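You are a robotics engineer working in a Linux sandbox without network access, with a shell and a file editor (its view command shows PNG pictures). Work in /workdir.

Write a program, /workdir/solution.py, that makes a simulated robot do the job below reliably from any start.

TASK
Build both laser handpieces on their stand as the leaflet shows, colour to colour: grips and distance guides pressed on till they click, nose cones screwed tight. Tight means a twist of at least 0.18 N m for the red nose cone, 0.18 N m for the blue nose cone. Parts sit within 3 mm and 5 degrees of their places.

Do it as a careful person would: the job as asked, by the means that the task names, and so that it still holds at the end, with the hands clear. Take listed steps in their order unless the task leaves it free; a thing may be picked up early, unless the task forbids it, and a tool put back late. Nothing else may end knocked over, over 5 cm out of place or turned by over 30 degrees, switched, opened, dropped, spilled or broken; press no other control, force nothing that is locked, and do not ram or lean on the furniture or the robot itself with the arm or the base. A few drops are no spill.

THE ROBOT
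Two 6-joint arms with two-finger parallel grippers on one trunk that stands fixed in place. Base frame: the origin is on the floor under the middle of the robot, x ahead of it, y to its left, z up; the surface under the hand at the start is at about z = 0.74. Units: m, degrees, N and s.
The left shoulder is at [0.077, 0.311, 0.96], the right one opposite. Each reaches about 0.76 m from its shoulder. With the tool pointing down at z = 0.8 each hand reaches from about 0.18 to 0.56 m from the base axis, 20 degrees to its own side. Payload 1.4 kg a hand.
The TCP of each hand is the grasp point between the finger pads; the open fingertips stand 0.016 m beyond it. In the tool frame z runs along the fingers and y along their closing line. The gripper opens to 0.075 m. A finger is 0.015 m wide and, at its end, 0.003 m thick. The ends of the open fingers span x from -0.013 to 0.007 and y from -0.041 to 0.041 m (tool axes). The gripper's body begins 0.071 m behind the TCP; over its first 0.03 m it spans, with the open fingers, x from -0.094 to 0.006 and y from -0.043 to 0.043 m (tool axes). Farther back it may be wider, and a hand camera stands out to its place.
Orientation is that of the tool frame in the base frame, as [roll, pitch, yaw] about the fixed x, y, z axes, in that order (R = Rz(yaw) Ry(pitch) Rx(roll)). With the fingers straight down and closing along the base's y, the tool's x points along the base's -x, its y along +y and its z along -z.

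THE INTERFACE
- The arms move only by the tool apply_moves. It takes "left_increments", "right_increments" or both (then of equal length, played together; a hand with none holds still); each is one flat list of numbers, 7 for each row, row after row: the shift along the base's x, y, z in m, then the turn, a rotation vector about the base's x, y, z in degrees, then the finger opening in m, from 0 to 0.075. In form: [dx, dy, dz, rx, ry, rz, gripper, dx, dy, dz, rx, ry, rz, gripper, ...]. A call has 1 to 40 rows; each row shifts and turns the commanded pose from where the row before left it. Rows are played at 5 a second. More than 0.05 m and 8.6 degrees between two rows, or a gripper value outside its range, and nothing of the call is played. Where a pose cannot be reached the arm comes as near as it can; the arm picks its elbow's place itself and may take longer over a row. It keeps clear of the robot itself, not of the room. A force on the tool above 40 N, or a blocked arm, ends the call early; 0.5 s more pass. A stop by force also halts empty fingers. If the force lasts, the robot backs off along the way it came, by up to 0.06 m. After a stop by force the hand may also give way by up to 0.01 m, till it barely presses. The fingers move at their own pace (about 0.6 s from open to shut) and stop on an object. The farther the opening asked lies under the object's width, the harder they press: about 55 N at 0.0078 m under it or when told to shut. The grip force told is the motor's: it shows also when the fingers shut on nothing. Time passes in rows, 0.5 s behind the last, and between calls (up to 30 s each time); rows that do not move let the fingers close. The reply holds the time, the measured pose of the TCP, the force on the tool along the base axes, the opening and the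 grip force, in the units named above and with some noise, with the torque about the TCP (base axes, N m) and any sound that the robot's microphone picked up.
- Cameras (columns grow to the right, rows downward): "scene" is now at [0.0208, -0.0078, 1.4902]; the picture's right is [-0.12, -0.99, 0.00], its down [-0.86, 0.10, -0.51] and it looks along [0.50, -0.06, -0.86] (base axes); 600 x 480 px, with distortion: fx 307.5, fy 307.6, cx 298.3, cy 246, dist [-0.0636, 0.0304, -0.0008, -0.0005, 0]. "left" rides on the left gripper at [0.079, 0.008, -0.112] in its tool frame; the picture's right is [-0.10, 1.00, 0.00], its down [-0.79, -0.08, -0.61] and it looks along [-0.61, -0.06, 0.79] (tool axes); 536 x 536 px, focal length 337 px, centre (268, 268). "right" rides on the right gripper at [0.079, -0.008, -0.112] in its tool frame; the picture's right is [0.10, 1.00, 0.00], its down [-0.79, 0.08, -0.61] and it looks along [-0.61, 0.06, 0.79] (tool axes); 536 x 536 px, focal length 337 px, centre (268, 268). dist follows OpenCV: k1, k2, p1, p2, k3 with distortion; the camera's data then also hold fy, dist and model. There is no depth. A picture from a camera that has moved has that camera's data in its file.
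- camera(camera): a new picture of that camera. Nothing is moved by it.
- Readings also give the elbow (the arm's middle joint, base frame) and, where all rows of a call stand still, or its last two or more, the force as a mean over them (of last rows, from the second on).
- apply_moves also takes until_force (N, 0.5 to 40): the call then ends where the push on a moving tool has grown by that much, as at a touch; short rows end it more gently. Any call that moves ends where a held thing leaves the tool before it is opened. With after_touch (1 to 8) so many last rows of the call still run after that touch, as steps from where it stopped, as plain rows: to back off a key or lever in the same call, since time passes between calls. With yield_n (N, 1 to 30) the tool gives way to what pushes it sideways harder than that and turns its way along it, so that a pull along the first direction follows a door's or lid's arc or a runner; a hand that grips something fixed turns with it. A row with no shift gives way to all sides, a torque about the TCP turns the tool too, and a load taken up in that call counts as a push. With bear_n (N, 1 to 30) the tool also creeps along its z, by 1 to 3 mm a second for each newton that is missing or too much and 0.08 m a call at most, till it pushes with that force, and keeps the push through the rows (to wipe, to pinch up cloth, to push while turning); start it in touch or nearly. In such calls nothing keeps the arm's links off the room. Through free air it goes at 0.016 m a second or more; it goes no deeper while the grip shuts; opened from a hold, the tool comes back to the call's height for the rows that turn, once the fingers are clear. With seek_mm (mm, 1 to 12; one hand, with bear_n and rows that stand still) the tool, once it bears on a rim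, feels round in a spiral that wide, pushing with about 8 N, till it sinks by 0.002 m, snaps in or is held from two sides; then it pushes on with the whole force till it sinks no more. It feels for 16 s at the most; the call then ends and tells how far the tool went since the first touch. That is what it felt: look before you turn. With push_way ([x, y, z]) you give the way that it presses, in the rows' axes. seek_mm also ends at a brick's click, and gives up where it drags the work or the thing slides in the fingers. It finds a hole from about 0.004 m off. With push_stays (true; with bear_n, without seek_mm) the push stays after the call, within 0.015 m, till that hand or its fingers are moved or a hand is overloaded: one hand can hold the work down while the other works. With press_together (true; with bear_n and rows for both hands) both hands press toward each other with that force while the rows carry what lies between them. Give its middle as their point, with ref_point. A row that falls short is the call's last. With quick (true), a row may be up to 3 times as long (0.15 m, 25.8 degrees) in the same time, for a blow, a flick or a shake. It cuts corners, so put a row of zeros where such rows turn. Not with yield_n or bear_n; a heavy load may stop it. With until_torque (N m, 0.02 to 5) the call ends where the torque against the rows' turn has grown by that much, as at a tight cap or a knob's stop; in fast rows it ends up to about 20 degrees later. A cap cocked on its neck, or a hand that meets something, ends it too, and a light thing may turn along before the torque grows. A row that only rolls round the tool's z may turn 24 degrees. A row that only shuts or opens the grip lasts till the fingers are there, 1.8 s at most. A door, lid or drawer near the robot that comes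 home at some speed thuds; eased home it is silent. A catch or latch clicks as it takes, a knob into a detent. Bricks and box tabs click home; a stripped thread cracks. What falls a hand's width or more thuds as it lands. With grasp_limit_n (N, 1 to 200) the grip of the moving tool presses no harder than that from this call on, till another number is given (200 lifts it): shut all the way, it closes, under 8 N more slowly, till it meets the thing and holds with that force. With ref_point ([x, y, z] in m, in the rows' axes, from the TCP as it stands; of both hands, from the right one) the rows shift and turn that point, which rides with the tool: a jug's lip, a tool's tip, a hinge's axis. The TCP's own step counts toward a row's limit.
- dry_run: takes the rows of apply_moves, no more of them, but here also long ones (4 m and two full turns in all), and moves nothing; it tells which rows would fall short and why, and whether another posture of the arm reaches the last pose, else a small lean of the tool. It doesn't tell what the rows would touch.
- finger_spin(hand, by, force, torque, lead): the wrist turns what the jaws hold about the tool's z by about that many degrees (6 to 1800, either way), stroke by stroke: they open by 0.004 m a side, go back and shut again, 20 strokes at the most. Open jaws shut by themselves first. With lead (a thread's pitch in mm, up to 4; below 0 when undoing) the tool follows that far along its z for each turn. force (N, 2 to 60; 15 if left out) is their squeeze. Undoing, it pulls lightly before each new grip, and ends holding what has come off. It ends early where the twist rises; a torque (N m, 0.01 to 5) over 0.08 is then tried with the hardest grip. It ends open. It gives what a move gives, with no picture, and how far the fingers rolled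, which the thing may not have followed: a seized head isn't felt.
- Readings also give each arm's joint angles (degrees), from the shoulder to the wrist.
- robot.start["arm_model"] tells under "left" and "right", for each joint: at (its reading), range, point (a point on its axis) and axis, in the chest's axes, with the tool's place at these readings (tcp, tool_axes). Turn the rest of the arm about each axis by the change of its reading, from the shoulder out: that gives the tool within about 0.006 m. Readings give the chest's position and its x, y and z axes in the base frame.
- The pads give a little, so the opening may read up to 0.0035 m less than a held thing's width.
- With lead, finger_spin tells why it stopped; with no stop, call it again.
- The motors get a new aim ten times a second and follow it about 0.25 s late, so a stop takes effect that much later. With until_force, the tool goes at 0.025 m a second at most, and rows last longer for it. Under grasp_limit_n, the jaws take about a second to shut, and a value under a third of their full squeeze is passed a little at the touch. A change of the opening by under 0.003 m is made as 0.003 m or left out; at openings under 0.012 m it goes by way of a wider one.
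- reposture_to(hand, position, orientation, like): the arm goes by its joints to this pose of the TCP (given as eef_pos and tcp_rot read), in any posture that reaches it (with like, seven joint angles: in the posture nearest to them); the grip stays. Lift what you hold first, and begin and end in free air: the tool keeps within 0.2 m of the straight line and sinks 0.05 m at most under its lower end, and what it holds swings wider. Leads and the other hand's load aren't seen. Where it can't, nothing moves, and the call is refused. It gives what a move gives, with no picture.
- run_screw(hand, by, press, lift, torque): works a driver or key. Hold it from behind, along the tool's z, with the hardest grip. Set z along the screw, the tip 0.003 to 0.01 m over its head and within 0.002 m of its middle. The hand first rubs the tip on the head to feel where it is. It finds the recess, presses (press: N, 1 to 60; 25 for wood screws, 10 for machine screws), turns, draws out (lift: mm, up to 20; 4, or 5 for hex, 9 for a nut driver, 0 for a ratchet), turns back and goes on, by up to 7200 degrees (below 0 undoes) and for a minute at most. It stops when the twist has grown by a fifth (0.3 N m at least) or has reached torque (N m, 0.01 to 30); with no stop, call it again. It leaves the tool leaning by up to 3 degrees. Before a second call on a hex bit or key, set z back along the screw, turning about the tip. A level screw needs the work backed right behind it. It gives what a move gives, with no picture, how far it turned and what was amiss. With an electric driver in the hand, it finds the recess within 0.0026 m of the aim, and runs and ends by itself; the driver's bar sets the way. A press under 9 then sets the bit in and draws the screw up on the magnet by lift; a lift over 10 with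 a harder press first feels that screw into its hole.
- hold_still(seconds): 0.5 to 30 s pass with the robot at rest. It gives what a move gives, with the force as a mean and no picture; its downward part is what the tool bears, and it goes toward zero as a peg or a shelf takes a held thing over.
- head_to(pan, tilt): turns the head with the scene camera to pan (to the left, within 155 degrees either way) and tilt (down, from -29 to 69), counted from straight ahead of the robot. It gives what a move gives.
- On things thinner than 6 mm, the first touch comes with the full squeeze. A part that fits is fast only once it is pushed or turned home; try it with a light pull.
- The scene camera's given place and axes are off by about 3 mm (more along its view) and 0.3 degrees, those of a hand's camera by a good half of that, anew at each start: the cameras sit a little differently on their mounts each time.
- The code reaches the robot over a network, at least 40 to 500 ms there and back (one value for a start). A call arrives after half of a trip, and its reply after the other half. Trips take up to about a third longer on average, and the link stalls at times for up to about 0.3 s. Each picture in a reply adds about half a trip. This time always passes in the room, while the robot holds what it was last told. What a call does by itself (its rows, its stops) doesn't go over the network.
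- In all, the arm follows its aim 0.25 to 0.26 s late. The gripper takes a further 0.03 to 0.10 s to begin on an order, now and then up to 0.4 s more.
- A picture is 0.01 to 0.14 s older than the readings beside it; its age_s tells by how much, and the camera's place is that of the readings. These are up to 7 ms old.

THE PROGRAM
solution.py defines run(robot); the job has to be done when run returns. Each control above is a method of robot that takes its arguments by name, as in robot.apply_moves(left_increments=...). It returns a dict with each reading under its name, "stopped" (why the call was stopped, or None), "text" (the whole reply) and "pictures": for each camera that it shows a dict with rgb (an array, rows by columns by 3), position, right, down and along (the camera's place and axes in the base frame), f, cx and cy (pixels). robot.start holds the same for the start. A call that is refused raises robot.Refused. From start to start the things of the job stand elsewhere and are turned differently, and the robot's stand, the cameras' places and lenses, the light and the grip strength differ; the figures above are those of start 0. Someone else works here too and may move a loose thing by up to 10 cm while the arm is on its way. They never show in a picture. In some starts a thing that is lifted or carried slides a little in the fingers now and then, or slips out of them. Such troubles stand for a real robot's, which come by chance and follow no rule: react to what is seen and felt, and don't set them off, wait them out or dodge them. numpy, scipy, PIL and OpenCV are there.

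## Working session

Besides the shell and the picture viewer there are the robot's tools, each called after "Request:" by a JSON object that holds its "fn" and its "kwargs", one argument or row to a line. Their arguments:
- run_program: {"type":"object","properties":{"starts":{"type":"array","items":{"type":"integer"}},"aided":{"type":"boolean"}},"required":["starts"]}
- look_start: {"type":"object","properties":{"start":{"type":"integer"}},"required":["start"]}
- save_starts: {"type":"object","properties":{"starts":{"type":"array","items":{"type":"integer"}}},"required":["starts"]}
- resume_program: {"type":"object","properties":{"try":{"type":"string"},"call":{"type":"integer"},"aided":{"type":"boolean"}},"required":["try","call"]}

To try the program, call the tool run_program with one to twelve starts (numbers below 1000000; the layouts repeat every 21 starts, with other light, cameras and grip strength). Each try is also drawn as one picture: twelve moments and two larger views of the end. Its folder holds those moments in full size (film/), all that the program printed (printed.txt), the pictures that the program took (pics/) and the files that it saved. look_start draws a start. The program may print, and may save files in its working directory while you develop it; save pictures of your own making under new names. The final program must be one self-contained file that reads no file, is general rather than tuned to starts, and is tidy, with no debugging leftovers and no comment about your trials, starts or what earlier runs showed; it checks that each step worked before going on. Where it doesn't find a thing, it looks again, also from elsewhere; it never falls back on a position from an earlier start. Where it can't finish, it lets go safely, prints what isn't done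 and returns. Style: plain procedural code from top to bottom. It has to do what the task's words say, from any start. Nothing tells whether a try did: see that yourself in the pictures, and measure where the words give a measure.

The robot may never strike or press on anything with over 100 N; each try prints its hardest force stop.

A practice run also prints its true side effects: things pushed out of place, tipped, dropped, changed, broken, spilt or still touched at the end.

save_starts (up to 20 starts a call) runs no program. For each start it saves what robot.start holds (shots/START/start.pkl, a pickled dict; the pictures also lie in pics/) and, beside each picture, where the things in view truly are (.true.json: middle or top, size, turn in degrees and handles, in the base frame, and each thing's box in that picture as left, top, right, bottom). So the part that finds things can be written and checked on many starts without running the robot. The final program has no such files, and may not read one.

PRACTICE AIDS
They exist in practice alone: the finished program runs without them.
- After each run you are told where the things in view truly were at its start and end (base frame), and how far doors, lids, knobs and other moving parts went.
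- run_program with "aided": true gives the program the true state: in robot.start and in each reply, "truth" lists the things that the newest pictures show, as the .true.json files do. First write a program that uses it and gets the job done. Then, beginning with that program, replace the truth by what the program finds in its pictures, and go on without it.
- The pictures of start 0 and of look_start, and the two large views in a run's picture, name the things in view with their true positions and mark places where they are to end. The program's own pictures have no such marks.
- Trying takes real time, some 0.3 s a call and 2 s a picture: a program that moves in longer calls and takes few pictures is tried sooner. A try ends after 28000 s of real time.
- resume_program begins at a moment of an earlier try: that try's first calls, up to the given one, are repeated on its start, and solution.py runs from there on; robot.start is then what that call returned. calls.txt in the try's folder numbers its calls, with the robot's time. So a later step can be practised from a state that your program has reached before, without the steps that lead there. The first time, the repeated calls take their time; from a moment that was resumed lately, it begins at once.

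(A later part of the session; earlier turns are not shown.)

```bash
cd /workdir && wc -l src/*.py dev/*.py && cat src/a_base.py src/b_move.py
```

```text
  279 src/a_base.py
  119 src/b_move.py
  204 src/c_see.py
   84 src/d_plan.py
  157 src/e_find.py
  290 src/f_work.py
   38 dev/anchor.py
   99 dev/anchor2.py
   81 dev/ba.py
    4 dev/build.py
   44 dev/exp.py
   13 dev/full.py
   44 dev/kin.py
   14 dev/lay.py
   52 dev/lib.py
   17 dev/mont.py
   47 dev/refine.py
 1586 total
import itertools
from types import SimpleNamespace as Record

import cv2
import numpy as np
from scipy.spatial.transform import Rotation

HANDS = ("left", "right")
SIDE = {"left": 1, "right": -1}
OTHER = {"left": "right", "right": "left"}
UP = np.array([0.0, 0.0, 1.0])
MM = 0.001
OPEN = 0.075
JOINTS = [0, 1, 3, 4, 5, 6]                                # the third reading is a dummy


# ---------------------------------------------------------------- geometry

def unit(v):
    return v / np.linalg.norm(v, axis=-1, keepdims=True)


def turn(vector):
    """Rotation matrix of a rotation vector (radians)."""
    return cv2.Rodrigues(np.asarray(vector, float))[0]


def turn_of(matrix):
    return Rotation.from_matrix(matrix).as_rotvec()


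def tool_axes(yaw, pitch):
    """Fingers that close level, head for `yaw` and are raised by `pitch` from straight down (degrees)."""
    return turn(np.radians(yaw) * UP) @ turn([0, -np.radians(pitch), 0]) @ np.diag([-1.0, 1.0, -1.0])


def heading(v):
    return np.degrees(np.arctan2(v[1], v[0]))


def level(yaw):
    return np.array([np.cos(np.radians(yaw)), np.sin(np.radians(yaw)), 0.0])


# ---------------------------------------------------------------- arm model

PLAY = np.radians([0.15, 0.0, 0.0, 0.0, 0.06, 0.04])       # gear play of the joints that gravity does not load
STICK = np.radians([0.38, 0.55, 0.50, 0.55, 0.45, 0.35])   # how far a motor stays behind its command
SAG = np.radians([0.0, 0.025, 0.07, 0.21, 0.6, 0.0])       # bend per N m of weight
DROOP = np.radians([0.0, 0.52, 0.43, 0.35, 0.0, -0.23])    # bend under the arm's usual weight
STIFFNESS = np.array([80.0, 80.0, 80.0, 20.0, 20.0, 20.0])  # N m per radian between command and motor
LINK_KG = np.array([1.47, 0.98, 0.47, 0.4, 0.7])


def make_arm(start, hand):
    model = start["arm_model"][hand]
    chest = np.array(start["chest position"])
    arm = Record(hand=hand, at=np.radians(model["at"])[JOINTS], range=np.radians(model["range"])[JOINTS],
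                 points=np.array(model["point"])[JOINTS] + chest, axes=unit(np.array(model["axis"])[JOINTS]),
                 tcp=np.array(model["tcp"]) + chest,
                 tool=Rotation.from_matrix(np.array(model["tool_axes"]).T).as_matrix(),
                 offset=np.zeros(6), base=np.zeros(6), mount=np.zeros(6),
                 play=np.zeros(6), way=np.ones(6), grip=OPEN, width=OPEN, held=None)
    arm.range[2, 0] = np.radians(25)                       # a nearly straight elbow can't be steered finely
    arm.q = arm.command = read_joints(arm, start)
    arm.home = np.radians([0, 40, 100, 30, 90, 0])
    position, axes = forward(arm, arm.q)[:2]
    picture = start["pictures"][hand]
    arm.eye = axes.T @ (picture["position"] - position)
    arm.eye_axes = axes.T @ picture_axes(picture)
    return arm


def picture_axes(picture):
    return Rotation.from_matrix(np.array([picture["right"], picture["down"], picture["along"]]).T).as_matrix()


def forward(arm, q):
    """Tool position and axes, Jacobian and joint points at the joint angles q."""
    rotation, shift, points, axes = np.eye(3), np.zeros(3), [], []
    for point, axis, angle in zip(arm.points, arm.axes, q - arm.at):
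        points.append(rotation @ point + shift)
        axes.append(rotation @ axis)
        step = turn(axes[-1] * angle)
        rotation, shift = step @ rotation, step @ (shift - points[-1]) + points[-1]
    position, points, axes = rotation @ arm.tcp + shift, np.array(points), np.array(axes)
    return position, rotation @ arm.tool, np.vstack([np.cross(axes, position - points).T, axes.T]), points


def inverse(arm, position, axes, q):
    """Joint angles near q for a tool pose, and how far they miss it."""
    weight = np.array([1, 1, 1, 0.2, 0.2, 0.2])
    for _ in range(40):
        p, r, jacobian, _ = forward(arm, q)
        miss = weight * np.r_[position - p, turn_of(axes @ r.T)]
        if np.linalg.norm(miss) < 1e-6:
            break
        jacobian = weight[:, None] * jacobian
        step = np.linalg.solve(jacobian.T @ jacobian + 1e-5 * np.eye(6), jacobian.T @ miss)
        q = q + step * min(1, 0.3 / np.abs(step).max())
    return q, np.linalg.norm(miss)


def read_joints(arm, reply):
    """Motor angles from the rounded joint and pose readings together."""
    q = np.radians(reply[arm.hand + "_joint angles"])[JOINTS]
    axes = Rotation.from_euler("xyz", reply[arm.hand + "_tcp_rot"], degrees=True).as_matrix()
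    p, r, jacobian, _ = forward(arm, q)
    weight = np.array([10, 10, 10, 1, 1, 1])
    miss = weight * np.r_[reply[arm.hand + "_eef_pos"] - p, turn_of(axes @ r.T)]
    jacobian = weight[:, None] * jacobian
    return q + np.linalg.solve(jacobian.T @ jacobian + np.eye(6), jacobian.T @ miss)


def bend(arm, q):
    """What the links truly stand at beyond the motor angles q: zero offsets and sag."""
    position, _, jacobian, points = forward(arm, q)
    masses = np.array([(points[1] + points[2]) / 2, (points[2] + points[3]) / 2, (points[3] + points[4]) / 2,
                       points[5], (points[5] + position) / 2])
    torque = [jacobian[3:, j] @ np.cross(LINK_KG[max(j - 1, 0):] @ (masses[max(j - 1, 0):] - points[j]), -9.81 * UP)
              for j in range(6)]
    return arm.offset + DROOP + SAG * (np.array(torque) - [0, 7.4, 5.8, 0.8, 0, 0])


def seat(arm):
    """How the arm's foot truly sits: a rotation and a shift from the model's frame into the room."""
    rotation = turn(arm.base[3:] + np.radians([0, -0.8, 0]))
    return rotation, arm.points[0] - rotation @ arm.points[0] + arm.base[:3] + [3 * MM, 0, 1.5 * MM]


def true_pose(arm, q, play):
    position, axes, jacobian, _ = forward(arm, q + bend(arm, q) + play)
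    rotation, shift = seat(arm)
    return rotation @ position + shift, rotation @ axes, jacobian


def tool_pose(arm):
    """Where the tool truly is."""
    return true_pose(arm, arm.q, arm.play)[:2]


def motors_for(arm, position, axes, q=None):
    """Motor angles that truly bring the tool to a pose, and the least room (degrees) left to a joint's end."""
    rotation, shift = seat(arm)
    q, miss = inverse(arm, rotation.T @ (position - shift), rotation.T @ axes, arm.q if q is None else q)
    q = q - bend(arm, q - arm.offset - DROOP)
    room = np.degrees(np.minimum(q - arm.range[:, 0], arm.range[:, 1] - q) * [1, 1, 0.4, 1, 1, 1]).min()
    return q, (room if miss < 1e-4 else -90.0)


def place_view(arm, view, extra=0.0):
    """Sets the true place and axes of a hand camera's view from the motor angles that it was taken at."""
    view.tool, view.tool_axes, view.jacobian = true_pose(arm, view.q, view.play + extra)
    view.eye = view.tool + view.tool_axes @ (arm.eye + arm.mount[:3])
    view.axes = view.tool_axes @ turn(arm.mount[3:]) @ arm.eye_axes


def make_view(arm, picture):
    view = Record(hand=arm.hand, rgb=picture["rgb"], f=picture["f"], play=arm.play.copy(), grip=arm.width,
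                  centre=np.array([picture["cx"], picture["cy"]]) - 0.5)
    axes = picture_axes(picture) @ arm.eye_axes.T
    view.q = inverse(arm, picture["position"] - axes @ arm.eye, axes, arm.q)[0]
    place_view(arm, view)
    return view


def project(view, points):
    local = (points - view.eye) @ view.axes
    return view.centre + view.f * local[..., :2] / np.maximum(local[..., 2:], 0.01)


def camera_rays(view, pixels):
    pixels = np.asarray(pixels, float)
    return unit(np.concatenate([(pixels - view.centre) / view.f, np.ones(pixels.shape[:-1] + (1,))], -1))


# ---------------------------------------------------------------- calibration

FINGER = [[(7.5, 0, 16), (-3, 0, 16), (7.5, 3, 16), (-3, 3, 16), (8.5, 4, 0), (-40, 0, -26), (10, 0, -26), (10, 12, -26)],
          [(-40, 0, -26), (10, 0, -26), (10, 12, -26), (-62, 0, -43), (13, 0, -62), (13, 24, -56), (13, 24, -66), (-62, 24, -60)],
          [(-62, 0, -43), (-92, 0, -50), (-92, 0, -66), (13, 0, -62), (13, 24, -66), (-92, 24, -60)]]
FINGERTIP = np.array([6.0, 38.6, 12.8]) * MM
BODY = [(x, y, z) for x in (-94, 8) for y in (-43, 43) for z in (-64, -92)]


def hand_mask(view):
    """The pixels that the view's own hand covers."""
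    mask = np.zeros(view.rgb.shape[:2], np.uint8)
    pieces = [BODY] + [(np.array(piece) + [0, view.grip / 2 / MM, 0]) * [1, side, 1] for piece in FINGER for side in (1, -1)]
    for piece in pieces:
        pixels = project(view, view.tool + MM * np.array(piece) @ view.tool_axes.T)
        cv2.fillConvexPoly(mask, cv2.convexHull(np.int32(np.round(pixels))), 1)
    return cv2.dilate(mask, np.ones((3, 3), np.uint8)) > 0


def find_fingertips(views):
    """The rays (camera axes) to the ends of the two open fingers, from their outline against many backgrounds."""
    view, rays = views[0], []
    grey = np.percentile([cv2.cvtColor(v.rgb, cv2.COLOR_RGB2GRAY) for v in views], 80, axis=0).astype(np.float32)
    for side in (1, -1):
        guess = project(view, view.tool + view.tool_axes @ (FINGERTIP * [1, side, 1]))
        grid = guess + np.stack(np.meshgrid(np.arange(-24, 24, 0.2), np.arange(-16, 32, 0.2)), -1)
        patch = cv2.remap(grey, grid.astype(np.float32), None, cv2.INTER_LINEAR)
        dark = np.uint8(patch < 0.6 * np.percentile(patch, 10) + 0.4 * np.percentile(patch, 75))
        _, labels, sizes, _ = cv2.connectedComponentsWithStats(cv2.morphologyEx(dark, cv2.MORPH_OPEN, np.ones((15, 15))))
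        finger = grid[labels == 1 + sizes[1:, cv2.CC_STAT_AREA].argmax()]
        rays.append(camera_rays(view, finger[np.argsort(finger[:, 1])[:1500]].mean(0)))
    return np.array(rays)


def match_views(views):
    """Pairs of rays (camera axes) that show the same spot of the room in two views."""
    sift, found = cv2.SIFT_create(1200, contrastThreshold=0.02), []
    for view in views:
        free = cv2.erode(np.uint8(~hand_mask(view)), np.ones((11, 11), np.uint8))
        spots, marks = sift.detectAndCompute(cv2.cvtColor(view.rgb, cv2.COLOR_RGB2GRAY), free)
        found.append((camera_rays(view, np.reshape([s.pt for s in spots], (-1, 2))),
                      unit(np.sqrt(marks)) if spots else np.zeros((0, 128))))
    pairs = []
    for (i, (rays_i, marks_i)), (j, (rays_j, marks_j)) in itertools.combinations(enumerate(found), 2):
        if min(len(marks_i), len(marks_j)) < 10:
            continue
        distance = np.sqrt(np.maximum(2 - 2 * marks_i @ marks_j.T, 0))
        best, two = distance.argmin(1), np.partition(distance, 1, axis=1)[:, :2]
        good = np.flatnonzero((two[:, 0] < 0.75 * two[:, 1]) & (distance.argmin(0)[best] == np.arange(len(best))))
        if len(good) >= 12:
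            pairs += [np.r_[i, j, rays_i[k], rays_j[best[k]]] for k in good[np.argsort(two[good, 0])[:120]]]
    pairs = np.array(pairs).reshape(-1, 8)
    return pairs[:, 0].astype(int), pairs[:, 1].astype(int), pairs[:, 2:5], pairs[:, 5:]


def ray_miss(eye_a, a, eye_b, b):
    """The angles by which pairs of rays miss each other."""
    base = eye_b - eye_a
    return np.sum(base * np.cross(a, b), 1) / np.sqrt(np.sum(np.cross(base, a) ** 2 + np.cross(base, b) ** 2, 1) + 1e-9)


def calibrate(arms, views):
    """Finds the joints' zero offsets and the seats of arms and cameras at which all views agree.

    Returns for each view how many of its matches agree."""
    first, second, rays_a, rays_b = match_views(views)
    each = np.r_[np.radians([0.5, 0.35, 0.3, 2.2, 1.6, 1.6]), [2 * MM, 1.2 * MM, 2.5 * MM], np.radians([0.12] * 3),
                 [9 * MM, 2.5 * MM, 1.7 * MM], np.radians([0.12, 0.3, 0.01])]
    spread = np.r_[each, each, np.radians([0.03] * 6 * len(views))]
    x = np.zeros(len(spread))
    normal, pull = np.diag(spread ** -2), np.zeros(len(x))
    for at, arm in zip((6, 24), arms.values()):
        tips = find_fingertips([view for view in views if view.hand == arm.hand]) @ arm.eye_axes.T
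        for ray, way in zip(tips, FINGERTIP * [[1, 1, 1], [1, -1, 1]] - arm.eye):
            across = np.cross(ray, np.eye(3))
            slope = np.c_[across, across @ np.cross(way, np.eye(3))] / (0.1 * MM)
            normal[at:at + 6, at:at + 6] += slope.T @ slope
            pull[at:at + 6] += slope.T @ across @ way / (0.1 * MM)
    for tolerance in np.r_[np.geomspace(30, 0.6, 24), [0.6] * 6] / views[0].f:
        chain = np.zeros((len(views), 6, len(x)))
        for k, view in enumerate(views):
            arm, at, own = arms[view.hand], 18 * HANDS.index(view.hand), 36 + 6 * k
            arm.offset, arm.mount, arm.base = x[at:at + 18].copy().reshape(3, 6)
            place_view(arm, view, x[own:own + 6])
            moved = view.jacobian.copy()
            moved[:3] += np.cross(moved[3:].T, view.eye - view.tool).T
            chain[k, :, at:at + 6] = chain[k, :, own:own + 6] = moved
            chain[k, :3, at + 6:at + 9] = chain[k, 3:, at + 9:at + 12] = view.tool_axes
            chain[k, :, at + 12:at + 18] = np.eye(6)
            chain[k, :3, at + 15:at + 18] = np.cross(np.eye(3), view.eye - arm.points[0]).T
        eyes, axes = np.array([v.eye for v in views]), np.array([v.axes for v in views])
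        state = [eyes[first], np.einsum("nij,nj->ni", axes[first], rays_a),
                 eyes[second], np.einsum("nij,nj->ni", axes[second], rays_b)]
        miss, slopes = ray_miss(*state), []
        for slot, nudge in itertools.product(range(4), 1e-6 * np.eye(3)):
            nudged = list(state)
            nudged[slot] = state[slot] + (np.cross(nudge, state[slot]) if slot % 2 else nudge)
            slopes.append((ray_miss(*nudged) - miss) / 1e-6)
        jacobian = np.einsum("kn,nkx->nx", slopes[:6], chain[first]) + np.einsum("kn,nkx->nx", slopes[6:], chain[second])
        weighted = jacobian.T / (1 + (miss / tolerance) ** 2) ** 2 / tolerance ** 2
        x -= np.linalg.solve(weighted @ jacobian + normal, weighted @ miss + normal @ x - pull)
    agree = np.abs(miss) < 1.5 * tolerance
    return np.bincount(np.r_[first[agree], second[agree]], minlength=len(views))


# ---------------------------------------------------------------- moving

def take_in(job, reply):
    """Keeps the arms' state in step with a reply."""
    job.reply = reply
    job.clicks += any(line.startswith("heard") and ("snap" in line or "click" in line) for line in reply["text"].split("\n"))
    for arm in job.arms.values():
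        q = read_joints(arm, reply)
        arm.moved, arm.q = q - arm.q, q
        arm.width = reply[arm.hand + "_grip_width"]
        arm.play = np.clip(arm.play - arm.moved, -PLAY, PLAY)
    return reply


def send(job, arm, commands, pace=0.035, rest=0, **options):
    """Leads the motors' command through the given joint angles, by `pace` metres a row at most."""
    rows, (p0, r0) = [], forward(arm, arm.command)[:2]
    for command in commands:
        p1, r1 = forward(arm, command)[:2]
        shift, spin = p1 - p0, np.degrees(turn_of(r1 @ r0.T))
        count = int(max(np.linalg.norm(shift) / pace, np.linalg.norm(spin) / 7)) + 1
        rows += [np.r_[shift / count, spin / count, arm.grip]] * count
        p0, r0 = p1, r1
    rows += [np.r_[np.zeros(6), arm.grip]] * rest
    arm.command = commands[-1]
    for first in range(0, len(rows), 40):
        flat = [float(value) for row in rows[first:first + 40] for value in row]
        reply = take_in(job, job.robot.apply_moves(**{arm.hand + "_increments": flat}, **options))
        if reply["stopped"] or "out of reach" in reply["text"]:
            arm.command = arm.q
            return False
    return True


def follow(job, arm, way, force=0.0, **options):
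    """Takes the motors through the joint angles of `way`, leading them by their friction and by a downward force."""
    commands = []
    for before, q in zip([arm.q] + way, way):
        arm.way = np.where(np.abs(q - before) > np.radians(0.1), np.sign(q - before), arm.way)
        commands.append(q + arm.way * STICK + lead_for(arm, q, -force * UP))
    return send(job, arm, commands, rest=1, **options)


def reach_for(arm, position, axes, q):
    """Motor angles for a pose, with the fingers raised as far as the arm needs. Also gives these axes and the room."""
    for raised in range(0, 41, 4):
        tilted = axes @ turn([0, -np.radians(raised), 0])
        found, room = motors_for(arm, position, tilted, q)
        if room > 3:
            break
    return found, tilted, room


def between(start, start_axes, end, end_axes, step):
    """Tool poses on the straight way between two, at most `step` metres and 7 degrees apart."""
    swing = turn_of(end_axes @ start_axes.T)
    count = int(max(np.linalg.norm(end - start) / step, np.degrees(np.linalg.norm(swing)) / 6.5)) + 1
    return [(start + share * (end - start), turn(share * swing) @ start_axes) for share in np.arange(1, count + 1) / count]


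def move(job, arm, position, axes, step=0.008):
    """One straight move of the tool through free air."""
    way = [arm.q]
    for pose in between(*tool_pose(arm), position, axes, step):
        q, _, room = reach_for(arm, *pose, way[-1])
        way += [q] * bool(room > 0)
    return len(way) > 1 and follow(job, arm, way[1:])


def nudge(job, arm, own, goal, axes, depth=1.0):
    """One small step that brings the point `own` (tool frame) toward `goal`.

    Friction makes a joint that turns back imprecise, so the step prefers joints that keep their way."""
    position, now, jacobian = true_pose(arm, arm.q, arm.play)
    jacobian[:3] += np.cross(jacobian[3:].T, now @ own).T
    weight = np.array([1, 1, depth, 0.05, 0.05, 0.015])
    miss, jacobian = weight * np.r_[goal - position - now @ own, turn_of(axes @ now.T)], weight[:, None] * jacobian
    options = []
    for free in itertools.product((0, 1), repeat=6):
        part = jacobian * free
        step = np.linalg.solve(part.T @ part + 2e-4 * np.eye(6), part.T @ miss)
        options.append((np.sum((part @ step - miss) ** 2) + MM ** 2 * np.sum(step * arm.way < 0), step))
    step = min(options, key=lambda option: option[0])[1]
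    back = step * arm.way < 0
    arm.way = np.where(back, -arm.way, arm.way)
    lead = (arm.command - arm.q) * arm.way
    extra = np.where(back, np.maximum(0.4 * STICK - lead, 0), 0) + (step != 0) * (PLAY + arm.play * arm.way)
    return send(job, arm, [arm.command + 0.85 * step + arm.way * extra], 0.01, rest=1)


def off_goal(arm, own, goal):
    position, axes = tool_pose(arm)
    return position + axes @ own - goal


def settle(job, arm, own, goal, axes, within):
    """Nudges till the point `own` stands at the goal. Tells whether it does."""
    for _ in range(8):
        if np.linalg.norm(off_goal(arm, own, goal)) < within:
            return True
        nudge(job, arm, own, goal, axes)
    return np.linalg.norm(off_goal(arm, own, goal)) < 2 * within


def lead_for(arm, q, force):
    """How far the command has to lead the soft joints so that the fingertips push with a force."""
    _, axes, jacobian, _ = forward(arm, q)
    return (jacobian[:3].T + np.cross(jacobian[3:].T, axes @ PAD)) @ force / STIFFNESS


def set_grip(job, arm, opening, **options):
    arm.grip = opening
    return send(job, arm, [arm.command], rest=1, **options)


def look(job, arm):
    return prepare(make_view(arm, job.robot.camera(camera=arm.hand)["pictures"][arm.hand]))
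```

```bash
cd /workdir && cat src/c_see.py src/d_plan.py
```

```text
# ---------------------------------------------------------------- the parts (sizes in mm)

def band(radius, heights, angles=(-50, 0, 50)):
    return [(radius, height, angle) for height in heights for angle in angles]


AROUND = tuple(range(0, 360, 30))
KINDS = {
    "ring": Record(radius=30, girth=20, height=26, solid=[(20, 0, 7), (9.4, 7, 26)],
                   tinted=band(25.5, [0], AROUND[:5] + AROUND[8:]),
                   plain=band(35, [0], AROUND) + band(15, [7], AROUND[::2]),
                   edges=[("round", 29.9, 0, "tint"), ("far", 19.5, 6.8), ("near", 20, 6.8), ("wall", 9.4, 9, 9.4, 23),
                          ("far", 8, 25.7), ("near", 8, 26.1)]),
    "grip": Record(radius=17.4, girth=17.5, height=97, solid=[(17.4, 0, 85), (14.3, 85, 97)],
                   tinted=band(17.4, [68, 75, 82]),
                   plain=band(17.4, [10, 35, 57], [0]) + band(23, [70, 80], [-90, 90]),
                   edges=[("wall", 17.35, 66, 17.35, 84, "tint"), ("wall", 17.3, 2, 17.3, 63), ("wall", 14.3, 87, 14.3, 96),
                          ("near", 17.4, 64.7, "tint"), ("near", 14.3, 85.4, "tint"), ("near", 17.4, 20), ("near", 17.4, 0)]),
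    "cone": Record(radius=19.5, girth=19.5, height=52, solid=[(19.4, 0, 28), (17, 28, 36), (11.9, 36, 52)],
                   tinted=band(18.8, [22], [-60, -30, 0, 30, 60]),
                   plain=band(19.5, [11]) + band(17, [33]) + band(25, [22], [-90, 90]),
                   edges=[("near", 18.8, 18.6, "tint"), ("near", 18.8, 25.5, "tint"), ("wall", 19.3, 2, 19.3, 17),
                          ("wall", 18.25, 27, 15.5, 39), ("wall", 11.9, 42, 11.9, 50), ("far", 11.6, 51.3),
                          ("near", 15.2, 39.8), ("near", 19.4, 0)]),
    "focus": Record(radius=10.75, girth=11, height=25, solid=[(10.75, 0, 25)],
                    tinted=band(10.75, [15, 21]),
                    plain=band(10.75, [4], [-30, 30]) + band(16, [14, 22], [-90, 90]),
                    edges=[("wall", 10.75, 1, 10.75, 24), ("near", 10.75, 11.5), ("near", 10.75, 0),
                           ("far", 10.3, 25, "tint"), ("round", 7.6, 24.6, "tint")]),
    "tip": Record(radius=8.75, girth=9, height=15, solid=[(8.75, 0, 15)],
                  tinted=band(8.75, [3.5, 10.5]),
                  plain=band(14, [3, 11], [-90, 90]) + band(14, [0], [-30, 30]),
                  edges=[("wall", 8.72, 1, 8.72, 13), ("near", 8.75, 0), ("round", 6.3, 15.2)]),
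    "guide": Record(radius=16, girth=16, height=54, solid=[(16, 0, 25)],
                    tinted=band(16, [4, 11, 18], [-60, 0, 60]),
                    plain=band(21, [5, 17], [-90, 90]) + band(22, [0], [-30, 30]),
                    edges=[("wall", 16, 1, 16, 21, "tint"), ("near", 16, 0, "tint"), ("far", 15, 25.4, "tint"),
                           ("round", 6.7, 25.5)])}


# ---------------------------------------------------------------- seeing

def prepare(view):
    """Adds the linear colours, the colour maps and the mask of the own hand to a view."""
    rgb = view.rgb.astype(np.float32)
    view.soft = cv2.GaussianBlur((rgb / 255) ** 2, (0, 0), 0.7)
    r, g, b = cv2.split(cv2.GaussianBlur(rgb, (0, 0), 0.7))
    view.tint = {"red": np.clip(((r - np.maximum(g, b)) / (r + 25) - 0.33) / 0.22, 0, 1),
                 "blue": np.clip(((b - np.maximum(r, 0.8 * g)) / (b + 25) - 0.2) / 0.2, 0, 1),
                 "gold": np.clip(((np.minimum(g, 0.9 * r) - b) / (g + 25) - 0.2) / 0.2, 0, 1)}
    view.hidden = hand_mask(view)
    return view


def sample(image, pixels):
    flat = pixels.reshape(-1, 2).astype(np.float32)
    padded = np.pad(flat, ((0, -len(flat) % 1024), (0, 0))).reshape(-1, 1024, 2)
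    values = cv2.remap(image, padded, None, cv2.INTER_LINEAR, borderMode=cv2.BORDER_REPLICATE)
    return values.reshape((-1,) + image.shape[2:])[:len(flat)].reshape(pixels.shape[:-1] + image.shape[2:])


def in_sight(view, pixels, border=3):
    height, width = view.hidden.shape
    x, y = np.round(pixels[..., 0]).astype(int), np.round(pixels[..., 1]).astype(int)
    inside = (x >= border) & (x < width - border) & (y >= border) & (y < height - border)
    return inside & ~view.hidden[np.clip(y, 0, height - 1), np.clip(x, 0, width - 1)]


def likeness(views, kind, colour, feet, axes=UP):
    """How well the colours in the views agree with a part at each of the feet (1 at best)."""
    r, h, angle = np.array(kind.tinted + kind.plain, float).T
    own = MM * np.c_[r * np.cos(np.radians(angle)), r * np.sin(np.radians(angle)), h]
    total, weights, axes = np.zeros(len(feet)), np.full(len(feet), 0.3), axes + 0 * feet
    for view in views:
        across = unit(np.cross(axes, view.eye - feet))
        pixels = project(view, feet[:, None] + own @ np.stack([np.cross(across, axes), across, axes], 1))
        seen = in_sight(view, pixels)
        weight = (seen.mean(1) > 0.8) * np.minimum(1, 0.3 / np.linalg.norm(view.eye - feet, axis=1)) ** 2
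        tinted, plain = np.split(sample(view.tint[colour], pixels) * seen, [len(kind.tinted)], axis=1)
        total += weight * (tinted.mean(1) - 1.2 * np.sqrt(np.mean(plain ** 2, 1)))
        weights += weight
    return total / weights


def box(*sides):
    """Offsets on a grid, given for x, y and z as (reach, step) in mm."""
    return MM * np.array(list(itertools.product(*(np.arange(-reach, reach + 0.01, step) for reach, step in sides))))


def search(views, kind, colour, floor, axis=UP, count=4):
    """The likeliest (likeness, foot) of a part with this axis that rests on something at about the height `floor`."""
    rise = MM * (kind.radius * (1 - abs(axis[2])) + kind.height * max(0, -axis[2]))
    spot, guesses = MM * np.mean([h for _, h, _ in kind.tinted]) * axis, []
    for view in views:
        _, _, sizes, middles = cv2.connectedComponentsWithStats(np.uint8((view.tint[colour] > 0.5) & ~view.hidden))
        rays = camera_rays(view, middles[1:][sizes[1:, cv2.CC_STAT_AREA] > 25]) @ view.axes.T
        rays = rays[rays[:, 2] < -0.15]
        guesses += list(view.eye + rays * ((floor + rise + spot[2] - view.eye[2]) / rays[:, 2:]) - spot)
    feet = (np.reshape(guesses, (-1, 1, 3)) + box((16, 8), (16, 8), (0, 1))).reshape(-1, 3)
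    feet = np.unique(np.round(feet[(np.abs(feet[:, :2] - [0.48, 0]) < [0.3, 0.65]).all(1)] / 0.004), axis=0) * 0.004
    scores, found = likeness(views, kind, colour, feet, axis) if len(feet) else [], []
    while len(found) < count and len(feet):
        near = feet[scores.argmax()] + box((8, 2), (8, 2), (9, 3))
        fine = likeness(views, kind, colour, near, axis)
        found.append((fine.max(), near[fine >= fine.max() - 0.04].mean(0)))
        apart = np.linalg.norm((feet - found[-1][1])[:, :2], axis=1) > 0.02
        feet, scores = feet[apart], scores[apart]
    return sorted(found, key=lambda item: -item[0])


def outline(edges, foot, axis, eye):
    """Points on the visible edges of a turned part, a second point outside each, and the edge that each belongs to."""
    rise = (eye - foot) @ axis
    far = np.linalg.norm(eye - foot - rise * axis)
    front = (eye - foot - rise * axis) / far
    across = np.cross(axis, front)
    rows = []
    for number, (form, *size) in enumerate(edges):
        if form == "wall":
            r0, h0, r1, h1 = np.array(size[:4]) * MM
            share = np.tile(np.linspace(0, 1, int((size[3] - size[1]) / 1.2) + 2), 2)
            r, h, slope = r0 + share * (r1 - r0), h0 + share * (h1 - h0), (r1 - r0) / (h1 - h0)
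            angle = np.arccos(np.clip((r + slope * (rise - h)) / far, -1, 1)) * np.repeat([1, -1], len(share) // 2)
            along, outward = np.c_[slope + 0 * r, 1 + 0 * r, 0 * r], np.c_[1 + 0 * r, 0 * r]
        else:
            angle = np.radians({"near": np.linspace(-66, 66, 17), "far": np.linspace(105, 255, 17),
                                "round": np.linspace(0, 360, 48, endpoint=False)}[form])
            r, h = size[0] * MM + 0 * angle, size[1] * MM + 0 * angle
            along = np.c_[0 * r, 0 * r, 1 + 0 * r]
        rows.append(np.c_[r, h, angle, along, number + 0 * r])
    r, h, angle, d_r, d_h, d_angle, number = np.concatenate(rows).T[..., None]
    out = np.cos(angle) * front + np.sin(angle) * across
    return foot + r * out + h * axis, d_r * out + d_h * axis + d_angle * np.cross(axis, out), number[:, 0].astype(int)


def covered(eye, points, parts):
    """Which of the points are hidden from the eye by one of the parts."""
    hidden = np.zeros(len(points), bool)
    for part in parts:
        start, rays = eye - part.foot, points - eye
        rise, climb = start @ part.axis, rays @ part.axis + 1e-9
        start, rays = start - rise * part.axis, rays - np.outer(climb, part.axis)
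        for radius, *ends in MM * np.array(part.kind.solid):
            enter, leave = np.sort(np.clip([(end - rise) / climb for end in ends], 0, 1), axis=0)
            share = np.clip(-rays @ start / np.sum(rays ** 2, 1), enter, leave)
            hidden |= (leave > enter) & (np.linalg.norm(start + share[:, None] * rays, axis=1) < radius + MM)
    return hidden


def edge_offsets(view, edges, colour, foot, axis, reach, others=()):
    """Looks across each predicted edge point for the edge in the picture.

    Returns the points, the picture normals, how far off the edge lies (pixels) and how clear it is (0 to 1)."""
    points, tangents, number = outline(edges, foot, axis, view.eye)
    pixels = project(view, points)
    normals = unit(project(view, points + 1e-4 * tangents) - pixels + 1e-12) @ np.array([[0, 1], [-1, 0]])
    steps = np.arange(-reach - 1.5, reach + 1.6, 0.5)
    line = pixels[:, None] + steps[:, None] * normals[:, None]
    colours, tint = sample(view.soft, line), sample(view.tint[colour], line)
    contrast = np.linalg.norm(colours[:, 2:] - colours[:, :-2], axis=2)[:, 1:-1]
    light = np.linalg.norm(colours[:, 4:] + colours[:, :-4], axis=2) + 0.12
    tinted = np.array([edge[-1] == "tint" for edge in edges])[number]
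    gate = np.where(tinted[:, None], np.abs(tint[:, 4:] - tint[:, :-4]), 1.0)
    peak = (contrast[:, 1:-1] >= contrast[:, 2:]) & (contrast[:, 1:-1] > contrast[:, :-2])
    clear = np.clip(contrast / light / 0.09, 0, 1) ** 2 * np.clip(gate / 0.4, 0, 1)
    score = peak * (clear * (contrast / light) ** 0.3 * np.exp(-0.5 * (steps[2:-2] / reach) ** 2))[:, 1:-1]
    best, each = score.argmax(1) + 1, np.arange(len(points))
    low, top, high = (contrast[each, best + k] for k in (-1, 0, 1))
    offset = steps[2:-2][best] + 0.25 * (high - low) / np.maximum(2 * top - low - high, 1e-9)
    seen = in_sight(view, line[:, [0, -1]]).all(1) & ((points - view.eye) @ view.axes[:, 2] > 0.03)
    seen &= ~covered(view.eye, points, others)
    found = score.max(1) > 0
    return points[seen], normals[seen], np.where(found, offset, 0)[seen], (found * clear[each, best])[seen], number[seen]


def leeway(across, up, lean=0.0):
    """The ways (shift and turn) in which an upright part may be off a first guess: mm and degrees."""
    return np.diag(np.r_[MM * across, MM * across, MM * up, np.radians([lean, lean, 0])])


def fit_part(views, edges, colour, foot, axis=UP, ways=leeway(5, 5), reach=5.0, others=()):
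    """Fits a turned part's foot point and axis to the edges in the views. Each of the `ways` is one standard deviation."""
    x, first_foot, first_axis = np.zeros(len(ways)), foot, axis
    for window in [reach, reach, max(reach * 0.6, 2), max(reach * 0.6, 2), 2.0, 2.0, 1.5, 1.5]:
        normal, pull, support, count = np.eye(len(ways)), -x, 0.0, 0
        for view in views:
            if np.abs(project(view, foot + np.outer([0, 0.03, 0.08], axis)) - view.centre).max(1).min() > 300:
                continue
            points, normals, offsets, clear, _ = edge_offsets(view, edges, colour, foot, axis, window, others)
            if len(points) < 8:
                continue
            shift = np.stack([np.sum((project(view, points + 1e-5 * d) - project(view, points)) * normals, 1) / 1e-5
                              for d in np.eye(3)], 1)
            jacobian = np.c_[shift, np.cross(points - foot, shift)] @ ways.T
            weight = clear / (1 + (offsets / (0.4 * window)) ** 2)
            normal += (jacobian.T * weight) @ jacobian
            pull += (jacobian.T * weight) @ offsets
            support, count = support + np.sum(clear * (np.abs(offsets) < 1)), count + len(points)
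        x = x + np.linalg.solve(normal, pull)
        foot, axis = first_foot + x @ ways[:, :3], turn(x @ ways[:, 3:]) @ first_axis
    return Record(foot=foot, axis=axis, share=support / max(count, 1), support=support,
                  doubt=ways.T @ np.linalg.inv(normal) @ ways)


# ---------------------------------------------------------------- keeping clear

def lattice(corners, step):
    """Points on the lines between all pairs of the corners, about `step` mm apart."""
    points = np.concatenate([np.linspace(a, b, 40) for a, b in itertools.combinations(np.array(corners, float), 2)])
    return MM * points[np.unique(np.round(points / step), axis=0, return_index=True)[1]]


FINGER_POINTS = np.concatenate([MM * np.array(FINGER[0])] + [lattice(piece, step) for piece, step in zip(FINGER, (9, 16, 24))])
HAND_POINTS = np.concatenate([
    lattice(BODY, 24),
    lattice([(x, y, z) for x, z in ((55, -107), (67, -96), (81, -100), (91, -115), (80, -127)) for y in (-22, 22)], 14),
    lattice([(-14, 0, -110), (60, 0, -110)], 12),
    lattice([(-44 + 34 * np.cos(a), 34 * np.sin(a), z) for a in np.arange(0, 6, 1.047) for z in (-92, -230)], 30)])
PAD = np.array([2.0, 0.0, 11.0]) * MM                      # the point between the fingertips that a part's axis passes


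def clearance(job, arm, position, axes, opening, skip=(), load=None):
    """How far the hand and its load keep from the parts and the table."""
    finger = FINGER_POINTS + [0, opening / 2, 0]
    own = np.concatenate([finger, finger * [1, -1, 1], HAND_POINTS])
    points, margin = position + own @ axes.T, np.zeros(len(own))
    least = points[own[:, 2] < -0.02, 2].min() - job.table - 0.004
    if load is not None:
        points = np.r_[points, [position + axes @ load.own + h * UP for h in (0.0, 0.02, 0.04)]]
        margin = np.r_[margin, [load.kind.radius * MM] * 3]
    for part in job.parts:
        if part.foot is not None and part is not arm.held:
            first = 2 * len(finger) if any(part is other for other in skip) else 0
            last = -3 if first and load is not None else None
            away = points[first:last] - part.foot
            along = away @ part.axis
            side = np.linalg.norm(away - np.outer(along, part.axis), axis=1) - margin[first:last] - part.kind.girth * MM
            least = min(least, np.max([side, along - part.kind.height * MM, -along], axis=0).min())
    return least


def grasps(job, arm, point, opening, pitch, skip):
    """Rates the headings from which the hand can hold a point with this pitch. Returns (cost, yaw), the best first."""
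    straight, rated = heading(point - arm.points[0]), []
    for swing in (0, 12, -12, 25, -25, 40, -40, 55, -55):
        axes = tool_axes(straight + swing, pitch)
        position = point - axes @ PAD
        room = min(motors_for(arm, position + lift, axes, arm.home)[1] for lift in (0.012 * level(straight), 0.045 * UP))
        if room > 3:
            gap = clearance(job, arm, position, axes, opening, skip)
            rated.append((abs(swing) / 25 + max(0, 12 - room) / 3 + (max(0, 0.022 - gap) / 0.006) ** 2, straight + swing))
    return sorted(rated) or [(np.inf, straight)]


def route(job, arm, position, axes):
    """The joint angles along a clear way to a pose: up, across and down. None where there is no such way."""
    start, start_axes = tool_pose(arm)
    base, options = arm.points[0] * [1, 1, 0], []
    for top, back in itertools.product((0.0, 0.03, 0.06, 0.1, 0.15), (0.0, 0.06, 0.12)):
        height = max(start[2], position[2]) + top
        ends = [np.r_[p[:2], height] - back * unit((p - base) * [1, 1, 0]) for p in (start, position)]
        for corners in ([start, *ends, position], [start, ends[0], position, position], [start, start, ends[1], position]):
            options.append((np.linalg.norm(np.diff(corners, axis=0), axis=1).sum(), corners))
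    best = (-np.inf, None)
    for _, corners in sorted(options, key=lambda option: option[0]):
        stops = list(zip(corners, (start_axes, start_axes, axes, axes)))
        gap, way = np.inf, [arm.q]
        for p, r in (pose for a, b in zip(stops, stops[1:]) for pose in between(*a, *b, 0.02)):
            q, r, room = reach_for(arm, p, r, way[-1])
            near = min(np.linalg.norm(p - start), np.linalg.norm(p - position))
            gap = min(gap, clearance(job, arm, p, r, arm.width, load=arm.held) + max(0, 0.02 - 0.5 * near)) if room > 0 else -np.inf
            if gap <= best[0]:
                break
            way.append(q)
        else:
            best = (gap, way[1:])
        if best[0] > 0.022:
            break
    note('route', best[0])
    return best[1] if best[0] > 0.008 else None


def travel(job, arm, position, axes):
    """Takes the hand to a pose by a clear way. Tells whether it got there."""
    way = route(job, arm, position, axes)
    return way is not None and follow(job, arm, way)
```

```bash
cd /workdir && cat src/e_find.py
```

```text
# ---------------------------------------------------------------- finding the parts

SURVEY = [(0.40, 0.40, 0.98, 5, 5), (0.42, 0.22, 0.96, -10, 10), (0.40, 0.04, 0.97, -35, 15),
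          (0.44, 0.04, 0.94, -10, 45), (0.42, 0.12, 0.92, -55, 40), (0.42, 0.28, 0.92, 0, 45),
          (0.42, 0.40, 0.93, -40, 30)]


def rest_pose(arm):
    return np.array([0.33, SIDE[arm.hand] * 0.42, 0.98]), tool_axes(0, 30)


def park(job, arm):
    position, axes = rest_pose(arm)
    return np.linalg.norm(tool_pose(arm)[0] - position) < 0.03 or travel(job, arm, position, axes)


def survey(job, arm):
    views, side = [], SIDE[arm.hand]
    for x, y, z, yaw, pitch in SURVEY:
        move(job, arm, np.array([x, side * y, z]), tool_axes(side * yaw, pitch), 0.03)
        views.append(look(job, arm))
    move(job, arm, *rest_pose(arm), 0.03)
    return views


def overview(job, arm, spot, swing=0):
    """Looks down on a spot of the table from well above the parts. Gives a list of that view, empty if it can't."""
    spot = np.r_[spot[:2], job.table]
    for far, pitch in itertools.product((0.17, 0.23, 0.29), (20, 30, 40)):
        axes = tool_axes(heading(spot - arm.points[0]) + swing, pitch)
        position = spot - far * axes[:, 2]
        if motors_for(arm, position, axes, arm.home)[1] > 4 and clearance(job, arm, position, axes, OPEN) > 0.025:
            return [look(job, arm)] if park(job, job.arms[OTHER[arm.hand]]) and travel(job, arm, position, axes) else []
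    return []


def middle(part):
    return part.foot + part.kind.height * MM / 2 * part.axis


def placed(job, but=None):
    return [part for part in job.parts if part.foot is not None and part is not but]


def part_of(job, name, colour):
    return next(part for part in job.parts if part.name == name and part.colour == colour)


def stack_at(job, base):
    return [part for part in placed(job) if np.linalg.norm((part.foot - base.foot)[:2]) < 0.01]


def candidates(job, views, part):
    """Fits of a part to the views at places that no other part takes, the best first."""
    floor, fits = job.table + (0.019 if part.name == "ring" else 0.003), []
    for score, foot in search(views, part.kind, part.colour, floor):
        if score > 0.2 and all(np.linalg.norm((foot - other.foot)[:2]) > 0.018 for other in placed(job, part)):
            fits.append(fit_part(views, part.kind.edges, part.colour, foot, others=placed(job, part)))
    return sorted([fit for fit in fits if fit.share > 0.45], key=lambda fit: -fit.share * fit.support)


def find(job, views, part):
    """Sets a part's place from several views. Tells whether they show it."""
    fits = [fit for fit in candidates(job, views, part) if fit.support > 60]
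    if fits:
        part.foot, part.axis, part.last = fits[0].foot, fits[0].axis, fits[0].foot
        job.taken.append(part.foot)
        note('find', part.name, part.colour, part.foot * 1000, part.axis, fits[0].share, fits[0].support)
    return bool(fits)


def look_for(job, part):
    """Looks for a part where it was last, then all over the table, and at each likely spot from three sides."""
    grid = [np.array([x, y, job.table]) for x in (0.3, 0.43, 0.56) for y in (-0.45, -0.27, -0.09, 0.09, 0.27, 0.45)]
    for spot in [part.last] + sorted(grid, key=lambda spot: np.linalg.norm(spot - part.last)):
        views = overview(job, job.arms[HANDS[int(spot[1] < 0)]], spot)
        likely = [fit.foot for fit in candidates(job, views, part)[:2]] + [spot] * (spot is part.last)
        for foot in likely:
            arm = job.arms[HANDS[int(foot[1] < 0)]]
            if find(job, [view for swing in (45, 0, -45) for view in overview(job, arm, foot, swing)], part):
                return True
    return False


def check_loose(job, view):
    """Forgets the places of the loose parts that the view should show, but doesn't. Tells whether all are there."""
    gone = []
    for part in placed(job):
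        points = part.foot + MM * np.outer([h for _, h, _ in part.kind.tinted], part.axis)
        if part.mounted or np.linalg.norm(part.foot - view.eye) > 0.45 or covered(view.eye, points, placed(job, part)).any():
            continue
        if in_sight(view, project(view, points[:, None] + box((25, 25), (25, 25), (0, 1)))).all():
            score = likeness([view], part.kind, part.colour, part.foot + box((6, 2), (6, 2), (0, 1)), part.axis).max()
            note('   there', part.name, part.colour, score)
            gone += [part] * bool(score < 0.2)
    for part in gone:
        part.foot = None
    return not gone


def best_fit(view, part, starts, ways, others=()):
    """Fits a part in one view from each (foot, axis) of the starts, and gives the fit that most edges agree with."""
    return max((fit_part([view], part.kind.edges, part.colour, foot, axis, ways, others=others) for foot, axis in starts),
               key=lambda fit: fit.support)


def see_loose(job, view, part):
    """Finds a loose part in one view near where it was. Tells whether it is there."""
    feet = part.foot + box((14, 2), (14, 2), (0, 1))
    scores = likeness([view], part.kind, part.colour, feet)
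    starts = [(part.foot, UP), (feet[scores >= scores.max() - 0.03].mean(0), UP)]
    fit = best_fit(view, part, starts, leeway(3, 0.5), placed(job, part))
    note('loose', (fit.foot - part.foot) * 1000, fit.share, scores.max())
    part.foot = fit.foot if fit.share > 0.4 else None
    return fit.share > 0.4


def see_stack(job, view, base):
    """Measures where the stack of a mounted part stands for the arm that took the view."""
    starts = [(foot, UP) for foot in base.foot + box((3, 3), (3, 3), (0, 1))]
    fit = best_fit(view, base, starts, leeway(3, 0.7), placed(job, base))
    shift = fit.foot - base.foot
    note('stack', base.name, shift * 1000, fit.share, fit.support)
    if fit.share > 0.5 and fit.support > 35 and np.linalg.norm(shift) < 0.009:
        for part in stack_at(job, base):
            part.foot = part.foot + shift * part.mounted


def see_held(arm, view):
    """Measures how the held part lies in the fingers. Tells whether it is seen there."""
    part, axes = arm.held, view.tool_axes
    turns = axes.T * np.radians([[0.3], [min(3, part.kind.height / 15)], [0.3]])
    ways = np.r_[np.c_[axes.T * [[3 * MM], [0.3 * MM], [3 * MM]], np.zeros((3, 3))],
                 np.c_[np.cross(turns, axes @ (part.own - PAD)), turns]]
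    for slides, tilts in ((box((3, 3), (0, 1), (3, 3)), [0]), (box((16, 8), (0, 1), (24, 8)), [0, 15, -15])):
        starts = [(view.tool + axes @ (PAD + slide + tilt @ (part.own - PAD)), axes @ tilt @ part.own_axis)
                  for slide in slides for tilt in (turn([0, np.radians(angle), 0]) for angle in tilts)]
        fit = best_fit(view, part, starts, ways)
        if fit.share > 0.5:
            break
    own, own_axis = axes.T @ (fit.foot - view.tool), axes.T @ fit.axis
    note('held', (own - part.own) * 1000, np.degrees(np.cross(part.own_axis, own_axis))[1], fit.share, len(starts))
    if fit.share > 0.4:
        part.own, part.own_axis = own, own_axis
    part.foot, part.axis = view.tool + axes @ part.own, axes @ part.own_axis
    return fit.share > 0.4


def see_gap(job, view, part, base):
    """How far above its seat a part stands on its base. Infinite where it isn't seen there."""
    see_stack(job, view, base)
    seat = base.foot + FITS[part.name].seat * MM * UP
    fit = best_fit(view, part, [(seat + h * MM * UP, UP) for h in range(0, 13, 3)], leeway(0.5, 3), placed(job, part))
    note('gap', (fit.foot - seat) * 1000, fit.share, tru(job, part))
    return fit.foot[2] - seat[2] if fit.share > 0.4 else np.inf
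```

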